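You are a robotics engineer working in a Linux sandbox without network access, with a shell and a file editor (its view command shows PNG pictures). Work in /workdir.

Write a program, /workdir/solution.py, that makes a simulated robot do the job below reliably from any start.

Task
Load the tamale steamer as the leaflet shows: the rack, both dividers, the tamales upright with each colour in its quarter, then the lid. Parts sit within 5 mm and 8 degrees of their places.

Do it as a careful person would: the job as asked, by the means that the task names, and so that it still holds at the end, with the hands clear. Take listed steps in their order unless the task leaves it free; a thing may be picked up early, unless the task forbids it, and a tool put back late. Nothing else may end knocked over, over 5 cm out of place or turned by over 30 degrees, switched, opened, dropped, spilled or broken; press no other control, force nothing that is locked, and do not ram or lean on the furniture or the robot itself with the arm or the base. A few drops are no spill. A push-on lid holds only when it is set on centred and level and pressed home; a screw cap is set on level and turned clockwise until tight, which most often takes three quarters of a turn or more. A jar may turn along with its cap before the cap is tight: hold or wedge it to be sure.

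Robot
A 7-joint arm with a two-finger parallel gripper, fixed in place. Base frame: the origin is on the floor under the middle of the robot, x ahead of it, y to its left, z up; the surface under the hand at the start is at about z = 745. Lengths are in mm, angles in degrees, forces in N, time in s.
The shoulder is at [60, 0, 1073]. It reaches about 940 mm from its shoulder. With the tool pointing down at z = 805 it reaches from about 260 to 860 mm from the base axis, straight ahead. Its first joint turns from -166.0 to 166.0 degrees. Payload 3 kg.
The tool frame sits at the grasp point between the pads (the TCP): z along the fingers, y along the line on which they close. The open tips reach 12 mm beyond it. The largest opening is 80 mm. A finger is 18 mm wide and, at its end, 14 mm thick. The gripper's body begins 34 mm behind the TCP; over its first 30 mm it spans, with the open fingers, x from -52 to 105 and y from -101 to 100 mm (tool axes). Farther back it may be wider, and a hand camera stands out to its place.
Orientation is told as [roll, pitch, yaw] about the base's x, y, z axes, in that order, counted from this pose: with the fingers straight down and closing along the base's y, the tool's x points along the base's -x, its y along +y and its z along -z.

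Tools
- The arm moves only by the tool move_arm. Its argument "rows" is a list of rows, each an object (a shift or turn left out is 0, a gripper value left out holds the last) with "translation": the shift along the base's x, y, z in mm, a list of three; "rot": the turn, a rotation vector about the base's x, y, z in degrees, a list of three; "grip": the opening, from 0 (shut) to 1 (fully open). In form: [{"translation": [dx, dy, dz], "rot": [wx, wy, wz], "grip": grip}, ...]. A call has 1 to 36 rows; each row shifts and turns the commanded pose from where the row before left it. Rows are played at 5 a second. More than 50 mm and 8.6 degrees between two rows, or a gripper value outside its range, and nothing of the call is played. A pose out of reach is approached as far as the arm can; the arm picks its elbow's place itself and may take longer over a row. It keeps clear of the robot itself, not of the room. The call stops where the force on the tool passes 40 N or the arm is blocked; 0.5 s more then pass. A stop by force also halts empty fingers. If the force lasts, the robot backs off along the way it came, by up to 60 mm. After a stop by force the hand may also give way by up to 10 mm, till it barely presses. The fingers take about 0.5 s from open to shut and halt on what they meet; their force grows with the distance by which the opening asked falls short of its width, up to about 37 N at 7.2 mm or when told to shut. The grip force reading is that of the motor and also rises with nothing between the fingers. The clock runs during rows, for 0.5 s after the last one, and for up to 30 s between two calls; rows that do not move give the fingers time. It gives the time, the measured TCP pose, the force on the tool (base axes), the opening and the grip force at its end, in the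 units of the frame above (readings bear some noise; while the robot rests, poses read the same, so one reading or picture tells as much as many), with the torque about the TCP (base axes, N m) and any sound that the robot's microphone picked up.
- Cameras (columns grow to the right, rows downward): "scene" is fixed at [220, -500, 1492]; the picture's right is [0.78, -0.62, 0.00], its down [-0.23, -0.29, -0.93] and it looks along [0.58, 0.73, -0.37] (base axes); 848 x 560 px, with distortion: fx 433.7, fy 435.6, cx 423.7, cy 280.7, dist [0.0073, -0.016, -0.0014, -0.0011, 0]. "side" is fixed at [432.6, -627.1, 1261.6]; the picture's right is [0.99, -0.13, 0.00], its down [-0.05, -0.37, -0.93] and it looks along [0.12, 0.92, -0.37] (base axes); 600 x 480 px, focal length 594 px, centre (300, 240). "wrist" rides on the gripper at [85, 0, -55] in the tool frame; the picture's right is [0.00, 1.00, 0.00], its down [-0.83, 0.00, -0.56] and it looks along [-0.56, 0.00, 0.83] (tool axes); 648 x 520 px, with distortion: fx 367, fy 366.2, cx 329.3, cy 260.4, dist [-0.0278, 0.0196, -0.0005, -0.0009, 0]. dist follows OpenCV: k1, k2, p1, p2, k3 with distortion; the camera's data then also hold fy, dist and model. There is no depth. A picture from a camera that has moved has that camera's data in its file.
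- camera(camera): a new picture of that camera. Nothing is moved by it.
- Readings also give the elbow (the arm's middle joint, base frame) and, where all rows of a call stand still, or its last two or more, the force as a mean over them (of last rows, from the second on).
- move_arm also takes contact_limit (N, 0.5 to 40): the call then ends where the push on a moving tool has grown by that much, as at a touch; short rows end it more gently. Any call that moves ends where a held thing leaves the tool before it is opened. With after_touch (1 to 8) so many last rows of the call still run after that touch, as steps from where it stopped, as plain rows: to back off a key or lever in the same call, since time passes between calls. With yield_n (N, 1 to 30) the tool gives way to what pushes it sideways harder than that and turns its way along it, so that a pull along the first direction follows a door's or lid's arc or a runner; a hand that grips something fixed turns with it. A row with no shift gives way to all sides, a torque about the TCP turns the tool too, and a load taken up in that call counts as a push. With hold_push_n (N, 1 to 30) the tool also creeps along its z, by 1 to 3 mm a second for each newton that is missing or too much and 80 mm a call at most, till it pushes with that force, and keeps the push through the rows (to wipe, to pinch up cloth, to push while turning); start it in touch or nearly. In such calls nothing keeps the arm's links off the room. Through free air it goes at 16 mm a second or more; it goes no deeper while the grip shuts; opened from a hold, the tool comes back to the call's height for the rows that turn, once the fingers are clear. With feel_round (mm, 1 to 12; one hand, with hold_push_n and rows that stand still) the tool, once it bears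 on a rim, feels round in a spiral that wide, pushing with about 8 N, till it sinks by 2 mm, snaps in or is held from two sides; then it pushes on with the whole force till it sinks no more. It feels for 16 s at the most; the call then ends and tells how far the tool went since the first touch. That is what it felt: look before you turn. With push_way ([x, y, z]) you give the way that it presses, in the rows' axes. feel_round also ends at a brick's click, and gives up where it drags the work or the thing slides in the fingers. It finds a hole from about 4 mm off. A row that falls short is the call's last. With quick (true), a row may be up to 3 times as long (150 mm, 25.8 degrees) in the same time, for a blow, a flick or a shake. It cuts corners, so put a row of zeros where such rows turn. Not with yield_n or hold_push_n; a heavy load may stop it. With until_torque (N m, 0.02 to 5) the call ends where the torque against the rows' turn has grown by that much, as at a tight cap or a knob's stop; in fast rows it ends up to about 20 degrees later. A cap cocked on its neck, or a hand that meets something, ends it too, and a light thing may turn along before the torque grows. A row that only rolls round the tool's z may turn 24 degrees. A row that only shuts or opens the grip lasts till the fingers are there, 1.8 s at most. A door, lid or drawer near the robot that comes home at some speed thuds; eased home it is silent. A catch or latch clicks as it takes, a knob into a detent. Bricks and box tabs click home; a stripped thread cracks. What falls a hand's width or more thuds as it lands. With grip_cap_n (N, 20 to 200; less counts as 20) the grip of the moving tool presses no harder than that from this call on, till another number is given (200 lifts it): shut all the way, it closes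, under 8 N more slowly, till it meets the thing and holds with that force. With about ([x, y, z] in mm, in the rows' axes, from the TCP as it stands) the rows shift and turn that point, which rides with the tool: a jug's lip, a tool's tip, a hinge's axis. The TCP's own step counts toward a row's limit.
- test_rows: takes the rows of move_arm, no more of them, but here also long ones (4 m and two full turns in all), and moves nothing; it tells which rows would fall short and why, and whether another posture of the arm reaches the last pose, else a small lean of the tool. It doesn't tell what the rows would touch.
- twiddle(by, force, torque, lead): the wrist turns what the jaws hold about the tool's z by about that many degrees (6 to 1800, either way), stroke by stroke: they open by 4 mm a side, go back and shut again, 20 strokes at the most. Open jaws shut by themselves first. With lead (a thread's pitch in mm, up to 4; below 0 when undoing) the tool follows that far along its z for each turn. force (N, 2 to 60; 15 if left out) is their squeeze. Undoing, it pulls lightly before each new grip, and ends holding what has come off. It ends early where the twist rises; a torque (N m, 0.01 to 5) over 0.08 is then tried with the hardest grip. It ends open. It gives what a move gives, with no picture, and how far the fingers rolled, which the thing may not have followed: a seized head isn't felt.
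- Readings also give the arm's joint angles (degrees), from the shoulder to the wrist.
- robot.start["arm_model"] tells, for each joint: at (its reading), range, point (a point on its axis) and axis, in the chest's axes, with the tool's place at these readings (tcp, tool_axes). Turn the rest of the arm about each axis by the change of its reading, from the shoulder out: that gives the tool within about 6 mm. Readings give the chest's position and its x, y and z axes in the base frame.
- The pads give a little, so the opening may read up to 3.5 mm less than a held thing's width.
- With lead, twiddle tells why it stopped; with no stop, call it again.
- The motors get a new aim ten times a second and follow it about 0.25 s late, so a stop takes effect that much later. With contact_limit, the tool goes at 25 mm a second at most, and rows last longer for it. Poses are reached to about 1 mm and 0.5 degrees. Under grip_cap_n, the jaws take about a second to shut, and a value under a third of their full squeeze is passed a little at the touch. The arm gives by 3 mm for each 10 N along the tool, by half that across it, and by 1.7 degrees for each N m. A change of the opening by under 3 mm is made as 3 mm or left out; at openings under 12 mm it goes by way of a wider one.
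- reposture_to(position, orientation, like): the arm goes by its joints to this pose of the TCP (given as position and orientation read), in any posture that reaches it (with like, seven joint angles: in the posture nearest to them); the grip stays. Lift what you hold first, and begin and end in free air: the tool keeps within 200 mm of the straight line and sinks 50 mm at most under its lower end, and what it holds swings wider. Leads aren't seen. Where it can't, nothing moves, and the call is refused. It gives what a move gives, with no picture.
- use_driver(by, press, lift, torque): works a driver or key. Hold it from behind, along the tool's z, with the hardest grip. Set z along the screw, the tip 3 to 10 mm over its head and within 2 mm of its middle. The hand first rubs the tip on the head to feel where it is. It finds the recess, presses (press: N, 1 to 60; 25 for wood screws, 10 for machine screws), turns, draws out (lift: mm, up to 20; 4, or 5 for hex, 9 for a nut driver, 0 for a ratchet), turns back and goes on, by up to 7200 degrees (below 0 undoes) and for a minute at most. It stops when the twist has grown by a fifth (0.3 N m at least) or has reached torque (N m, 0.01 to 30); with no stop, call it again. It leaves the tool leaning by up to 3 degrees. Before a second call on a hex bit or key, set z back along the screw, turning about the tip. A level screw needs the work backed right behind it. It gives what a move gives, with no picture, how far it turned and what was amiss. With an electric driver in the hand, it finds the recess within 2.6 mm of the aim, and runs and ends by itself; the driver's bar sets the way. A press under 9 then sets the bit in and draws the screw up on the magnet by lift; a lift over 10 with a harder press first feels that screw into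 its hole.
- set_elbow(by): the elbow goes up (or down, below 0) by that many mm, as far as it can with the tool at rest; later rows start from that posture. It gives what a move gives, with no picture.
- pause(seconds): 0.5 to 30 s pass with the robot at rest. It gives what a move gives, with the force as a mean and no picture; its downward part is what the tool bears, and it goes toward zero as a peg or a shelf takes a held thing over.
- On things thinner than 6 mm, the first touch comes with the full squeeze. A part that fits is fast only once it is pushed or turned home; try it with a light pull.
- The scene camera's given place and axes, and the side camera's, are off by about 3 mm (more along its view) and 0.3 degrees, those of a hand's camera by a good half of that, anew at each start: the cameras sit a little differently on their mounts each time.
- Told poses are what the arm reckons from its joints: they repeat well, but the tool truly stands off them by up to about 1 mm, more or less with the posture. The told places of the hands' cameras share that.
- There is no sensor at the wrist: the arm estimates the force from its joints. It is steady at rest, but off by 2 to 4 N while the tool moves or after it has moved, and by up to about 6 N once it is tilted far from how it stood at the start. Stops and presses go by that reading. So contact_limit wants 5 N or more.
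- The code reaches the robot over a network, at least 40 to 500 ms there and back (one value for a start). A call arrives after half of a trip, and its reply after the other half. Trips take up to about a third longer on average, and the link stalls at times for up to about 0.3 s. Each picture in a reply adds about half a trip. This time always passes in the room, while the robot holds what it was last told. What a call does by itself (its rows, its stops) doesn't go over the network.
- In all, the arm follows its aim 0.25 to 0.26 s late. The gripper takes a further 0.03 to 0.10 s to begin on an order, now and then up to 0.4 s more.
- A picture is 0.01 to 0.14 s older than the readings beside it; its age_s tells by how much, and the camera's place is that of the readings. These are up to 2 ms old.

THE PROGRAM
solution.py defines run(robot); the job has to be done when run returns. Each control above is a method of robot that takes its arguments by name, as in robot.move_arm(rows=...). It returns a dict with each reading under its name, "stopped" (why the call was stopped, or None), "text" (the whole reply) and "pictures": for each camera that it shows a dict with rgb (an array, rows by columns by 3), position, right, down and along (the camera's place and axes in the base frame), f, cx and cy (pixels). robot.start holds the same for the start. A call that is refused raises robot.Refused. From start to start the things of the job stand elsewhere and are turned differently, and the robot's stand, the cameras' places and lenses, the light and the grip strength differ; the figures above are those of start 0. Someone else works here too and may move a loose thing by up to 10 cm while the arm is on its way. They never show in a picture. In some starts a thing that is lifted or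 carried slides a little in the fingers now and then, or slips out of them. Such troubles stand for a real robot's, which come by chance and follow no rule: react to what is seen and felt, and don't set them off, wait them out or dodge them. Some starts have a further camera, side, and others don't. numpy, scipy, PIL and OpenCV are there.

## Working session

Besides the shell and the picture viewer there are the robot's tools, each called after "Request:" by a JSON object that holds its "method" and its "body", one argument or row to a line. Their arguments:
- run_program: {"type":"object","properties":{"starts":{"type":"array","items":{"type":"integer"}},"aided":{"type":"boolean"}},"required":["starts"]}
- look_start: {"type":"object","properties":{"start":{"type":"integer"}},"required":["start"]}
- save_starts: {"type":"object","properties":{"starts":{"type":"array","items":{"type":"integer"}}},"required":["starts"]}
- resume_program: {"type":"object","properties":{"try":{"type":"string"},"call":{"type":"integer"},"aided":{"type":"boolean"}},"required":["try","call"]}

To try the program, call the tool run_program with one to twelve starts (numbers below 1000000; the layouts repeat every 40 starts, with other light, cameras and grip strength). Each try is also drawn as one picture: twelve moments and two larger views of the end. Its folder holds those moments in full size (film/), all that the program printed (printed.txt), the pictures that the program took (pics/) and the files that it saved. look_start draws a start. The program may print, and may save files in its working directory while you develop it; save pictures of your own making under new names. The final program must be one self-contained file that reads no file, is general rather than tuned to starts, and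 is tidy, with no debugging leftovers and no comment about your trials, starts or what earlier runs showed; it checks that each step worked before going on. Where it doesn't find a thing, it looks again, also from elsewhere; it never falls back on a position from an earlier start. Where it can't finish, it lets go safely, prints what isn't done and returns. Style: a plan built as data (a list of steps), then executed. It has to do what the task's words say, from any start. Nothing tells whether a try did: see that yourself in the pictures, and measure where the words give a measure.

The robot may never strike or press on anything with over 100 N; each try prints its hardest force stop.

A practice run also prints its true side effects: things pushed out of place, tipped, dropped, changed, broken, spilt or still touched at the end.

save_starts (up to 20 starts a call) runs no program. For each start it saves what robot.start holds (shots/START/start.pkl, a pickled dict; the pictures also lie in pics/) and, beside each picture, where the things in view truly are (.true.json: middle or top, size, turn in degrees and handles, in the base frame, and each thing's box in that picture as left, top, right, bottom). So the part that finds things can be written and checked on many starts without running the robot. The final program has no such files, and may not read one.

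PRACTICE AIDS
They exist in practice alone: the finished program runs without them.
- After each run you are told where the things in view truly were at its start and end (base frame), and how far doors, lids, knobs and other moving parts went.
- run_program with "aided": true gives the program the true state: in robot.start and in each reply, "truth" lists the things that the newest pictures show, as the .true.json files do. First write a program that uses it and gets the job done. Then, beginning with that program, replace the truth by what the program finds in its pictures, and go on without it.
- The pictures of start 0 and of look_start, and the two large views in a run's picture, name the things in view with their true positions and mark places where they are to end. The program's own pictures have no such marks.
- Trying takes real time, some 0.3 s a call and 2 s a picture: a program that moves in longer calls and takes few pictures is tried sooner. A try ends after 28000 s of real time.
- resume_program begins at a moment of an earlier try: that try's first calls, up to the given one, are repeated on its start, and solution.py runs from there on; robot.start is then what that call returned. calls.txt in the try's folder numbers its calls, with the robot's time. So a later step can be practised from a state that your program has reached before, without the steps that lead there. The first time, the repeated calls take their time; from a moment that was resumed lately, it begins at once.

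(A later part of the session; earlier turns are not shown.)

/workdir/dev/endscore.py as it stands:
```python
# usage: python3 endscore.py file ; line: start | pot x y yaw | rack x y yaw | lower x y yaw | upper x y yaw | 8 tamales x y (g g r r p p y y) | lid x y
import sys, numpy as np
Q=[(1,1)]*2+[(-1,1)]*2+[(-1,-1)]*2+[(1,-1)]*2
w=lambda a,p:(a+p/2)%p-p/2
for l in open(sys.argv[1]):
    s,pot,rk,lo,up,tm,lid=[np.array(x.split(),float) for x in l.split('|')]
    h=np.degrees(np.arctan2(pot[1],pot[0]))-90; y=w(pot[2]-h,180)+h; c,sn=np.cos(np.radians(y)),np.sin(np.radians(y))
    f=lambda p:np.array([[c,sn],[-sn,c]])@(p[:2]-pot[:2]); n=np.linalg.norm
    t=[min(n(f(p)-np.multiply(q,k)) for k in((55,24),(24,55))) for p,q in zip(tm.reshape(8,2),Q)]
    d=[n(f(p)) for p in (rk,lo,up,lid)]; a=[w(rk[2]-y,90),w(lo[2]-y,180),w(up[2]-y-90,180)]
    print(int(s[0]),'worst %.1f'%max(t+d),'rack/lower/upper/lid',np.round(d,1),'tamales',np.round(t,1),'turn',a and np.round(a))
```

```bash
cd /workdir/dev; cat > e038.txt <<'E'
248|463 265 -45|463 265 135|463 266 -45|462 265 -135|520 287 520 243 442 321 485 322 408 245 407 288 484 210 442 209|463 264
249|343 -568 47|342 -567 47|343 -566 -133|342 -566 137|367 -623 322 -625 400 -588 398 -545 319 -514 363 -512 287 -550 287 -592|342 -569
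250|605 406 -45|604 408 -135|604 408 -45|604 407 -135|659 428 660 386 627 462 583 462 548 385 548 428 582 351 628 350|606 407
251|453 377 132|454 377 -48|454 377 -48|454 376 -138|509 353 512 396 478 432 434 433 397 358 399 402 429 322 472 321|454 376
252|516 289 -46|515 289 44|515 290 -46|516 290 -135|571 310 571 266 537 346 493 345 459 269 460 313 494 234 537 234|515 288
253|463 406 -45|465 406 45|464 405 -45|463 405 -135|519 428 520 384 484 461 442 462 407 385 408 429 440 350 485 350|464 407
254|503 303 -45|503 303 45|502 304 -45|502 304 -135|559 324 559 282 524 358 481 359 447 280 447 323 480 246 526 248|502 302
255|499 301 -45|499 301 -135|498 302 -45|498 301 -135|555 322 554 278 521 358 476 357 443 279 444 322 477 246 519 246|499 300
256|429 300 -44|428 300 -44|428 300 -44|428 301 -134|484 322 486 280 406 356 450 356 373 276 372 322 407 244 450 243|429 298
257|498 231 -46|498 231 -45|498 230 -46|498 229 -135|554 208 555 251 521 287 477 287 443 209 443 253 476 175 519 176|498 231
258|465 415 -44|465 416 135|465 415 -45|464 415 -135|521 438 521 394 487 472 443 472 408 395 410 437 486 360 442 360|464 414
259|463 336 -45|464 335 -135|464 335 -45|464 335 -135|519 357 520 314 485 391 441 391 407 315 408 358 441 280 484 280|465 335
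E
python3 endscore.py e038.txt; cmp ../solution.py ../runs/038_start252/solution.py && echo same; grep -n 'open(\|LOG\|#DEV\|truth' ../solution.py; cat ../runs/038_start252/printed.txt
```

```text
248 worst 2.1 rack/lower/upper/lid [0. 1. 1. 1.] tamales [1.1 1.1 0.9 1.1 2.1 1.1 1.3 0.9] turn [0. 0. 0.]
249 worst 2.2 rack/lower/upper/lid [1.4 2.  2.2 1.4] tamales [0.2 1.1 0.4 0.9 1.1 0.6 2.  0.9] turn [0. 0. 0.]
250 worst 2.2 rack/lower/upper/lid [2.2 2.2 1.4 1.4] tamales [1.9 2.1 0.2 0.2 1.5 1.1 1.4 1.1] turn [0. 0. 0.]
251 worst 2.1 rack/lower/upper/lid [1.  1.  1.4 1.4] tamales [1.6 2.1 0.4 0.9 0.9 0.7 0.9 0.9] turn [-0. -0. -0.]
252 worst 2.4 rack/lower/upper/lid [1.  1.4 1.  1.4] tamales [1.2 0.5 2.4 2.1 1.2 1.2 1.  1.2] turn [0. 0. 1.]
253 worst 2.0 rack/lower/upper/lid [2.  1.4 1.  1.4] tamales [0.2 1.1 1.3 0.9 0.9 1.4 1.1 0.2] turn [0. 0. 0.]
254 worst 1.9 rack/lower/upper/lid [0.  1.4 1.4 1.4] tamales [0.9 0.9 1.3 0.2 1.1 1.9 1.6 1.4] turn [0. 0. 0.]
255 worst 2.1 rack/lower/upper/lid [0.  1.4 1.  1. ] tamales [0.9 1.4 1.1 1.1 0.2 1.3 0.9 2.1] turn [0. 0. 0.]
256 worst 2.4 rack/lower/upper/lid [1.  1.  1.4 2. ] tamales [1.  1.2 0.5 0.2 1.2 1.3 1.1 2.4] turn [-0.  0.  0.]
257 worst 2.0 rack/lower/upper/lid [0. 1. 2. 0.] tamales [0.5 1.2 0.5 0.2 1.6 1.  1.  1.2] turn [1. 0. 1.]
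258 worst 3.3 rack/lower/upper/lid [1.  0.  1.  1.4] tamales [0.5 0.2 1.3 1.8 3.3 1.6 1.9 2.4] turn [-1. -1. -1.]
259 worst 2.2 rack/lower/upper/lid [1.4 1.4 1.4 2.2] tamales [0.9 1.1 0.9 0.9 0.9 0.9 0.2 0.9] turn [0. 0. 0.]
same
stand the first green tamale in: the arm did not get where it should (stopped in row 5: the held thing left the tool; the commanded pose is now the measured one)
stand the second green tamale in: the arm did not get where it should (stopped in row 7: the held thing left the tool; the commanded pose is now the measured one)
stand the second pink tamale in: the pink tamale slipped out of the fingers
stand the second pink tamale in: the pink tamale slipped out of the fingers
stand the second pink tamale in: the pink tamale slipped out of the fingers
The steamer is loaded.
```

View /workdir/runs/038_start252/film.png

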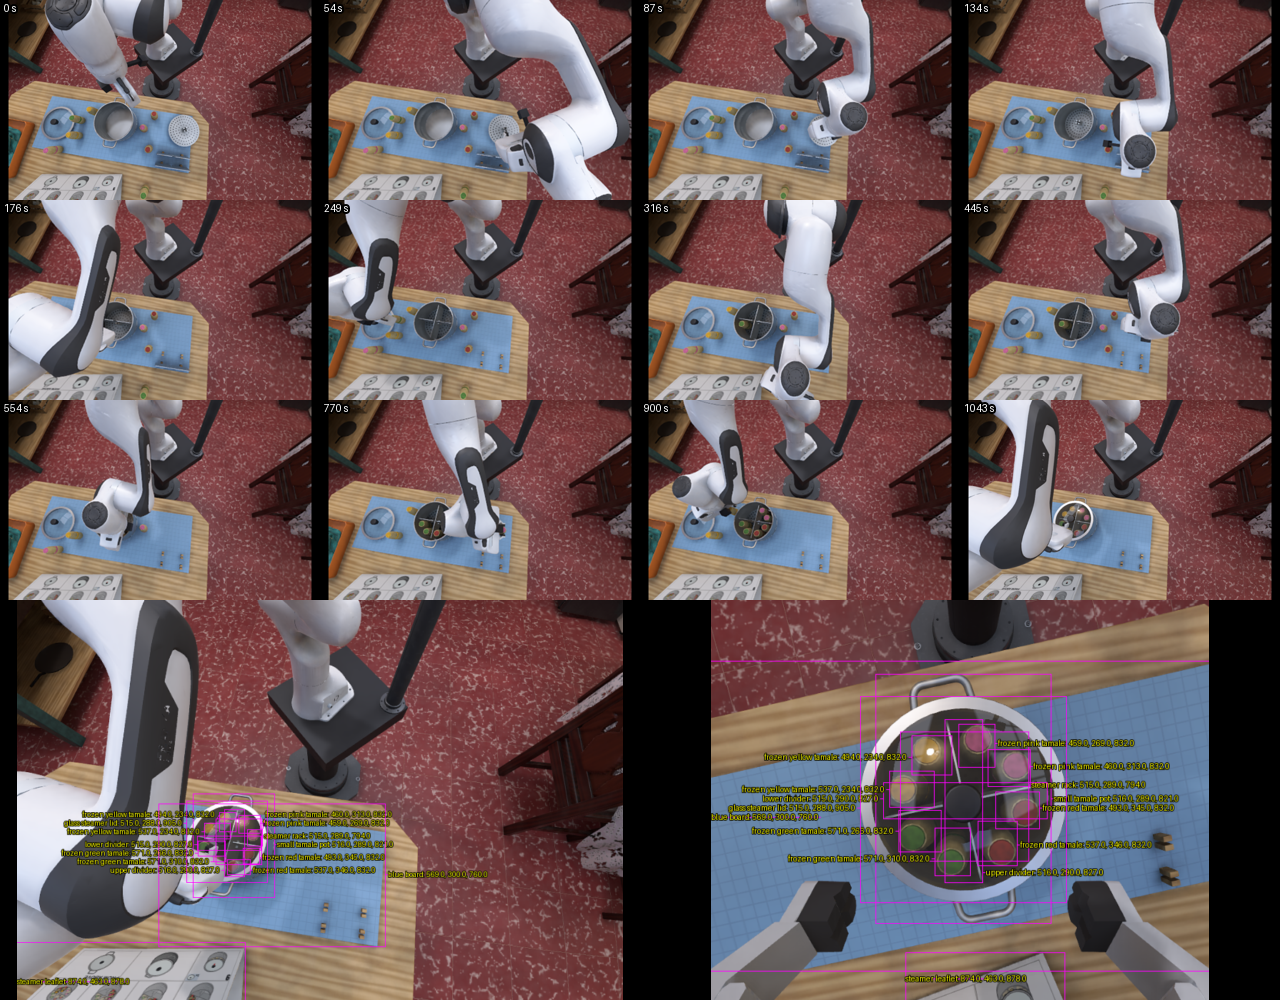

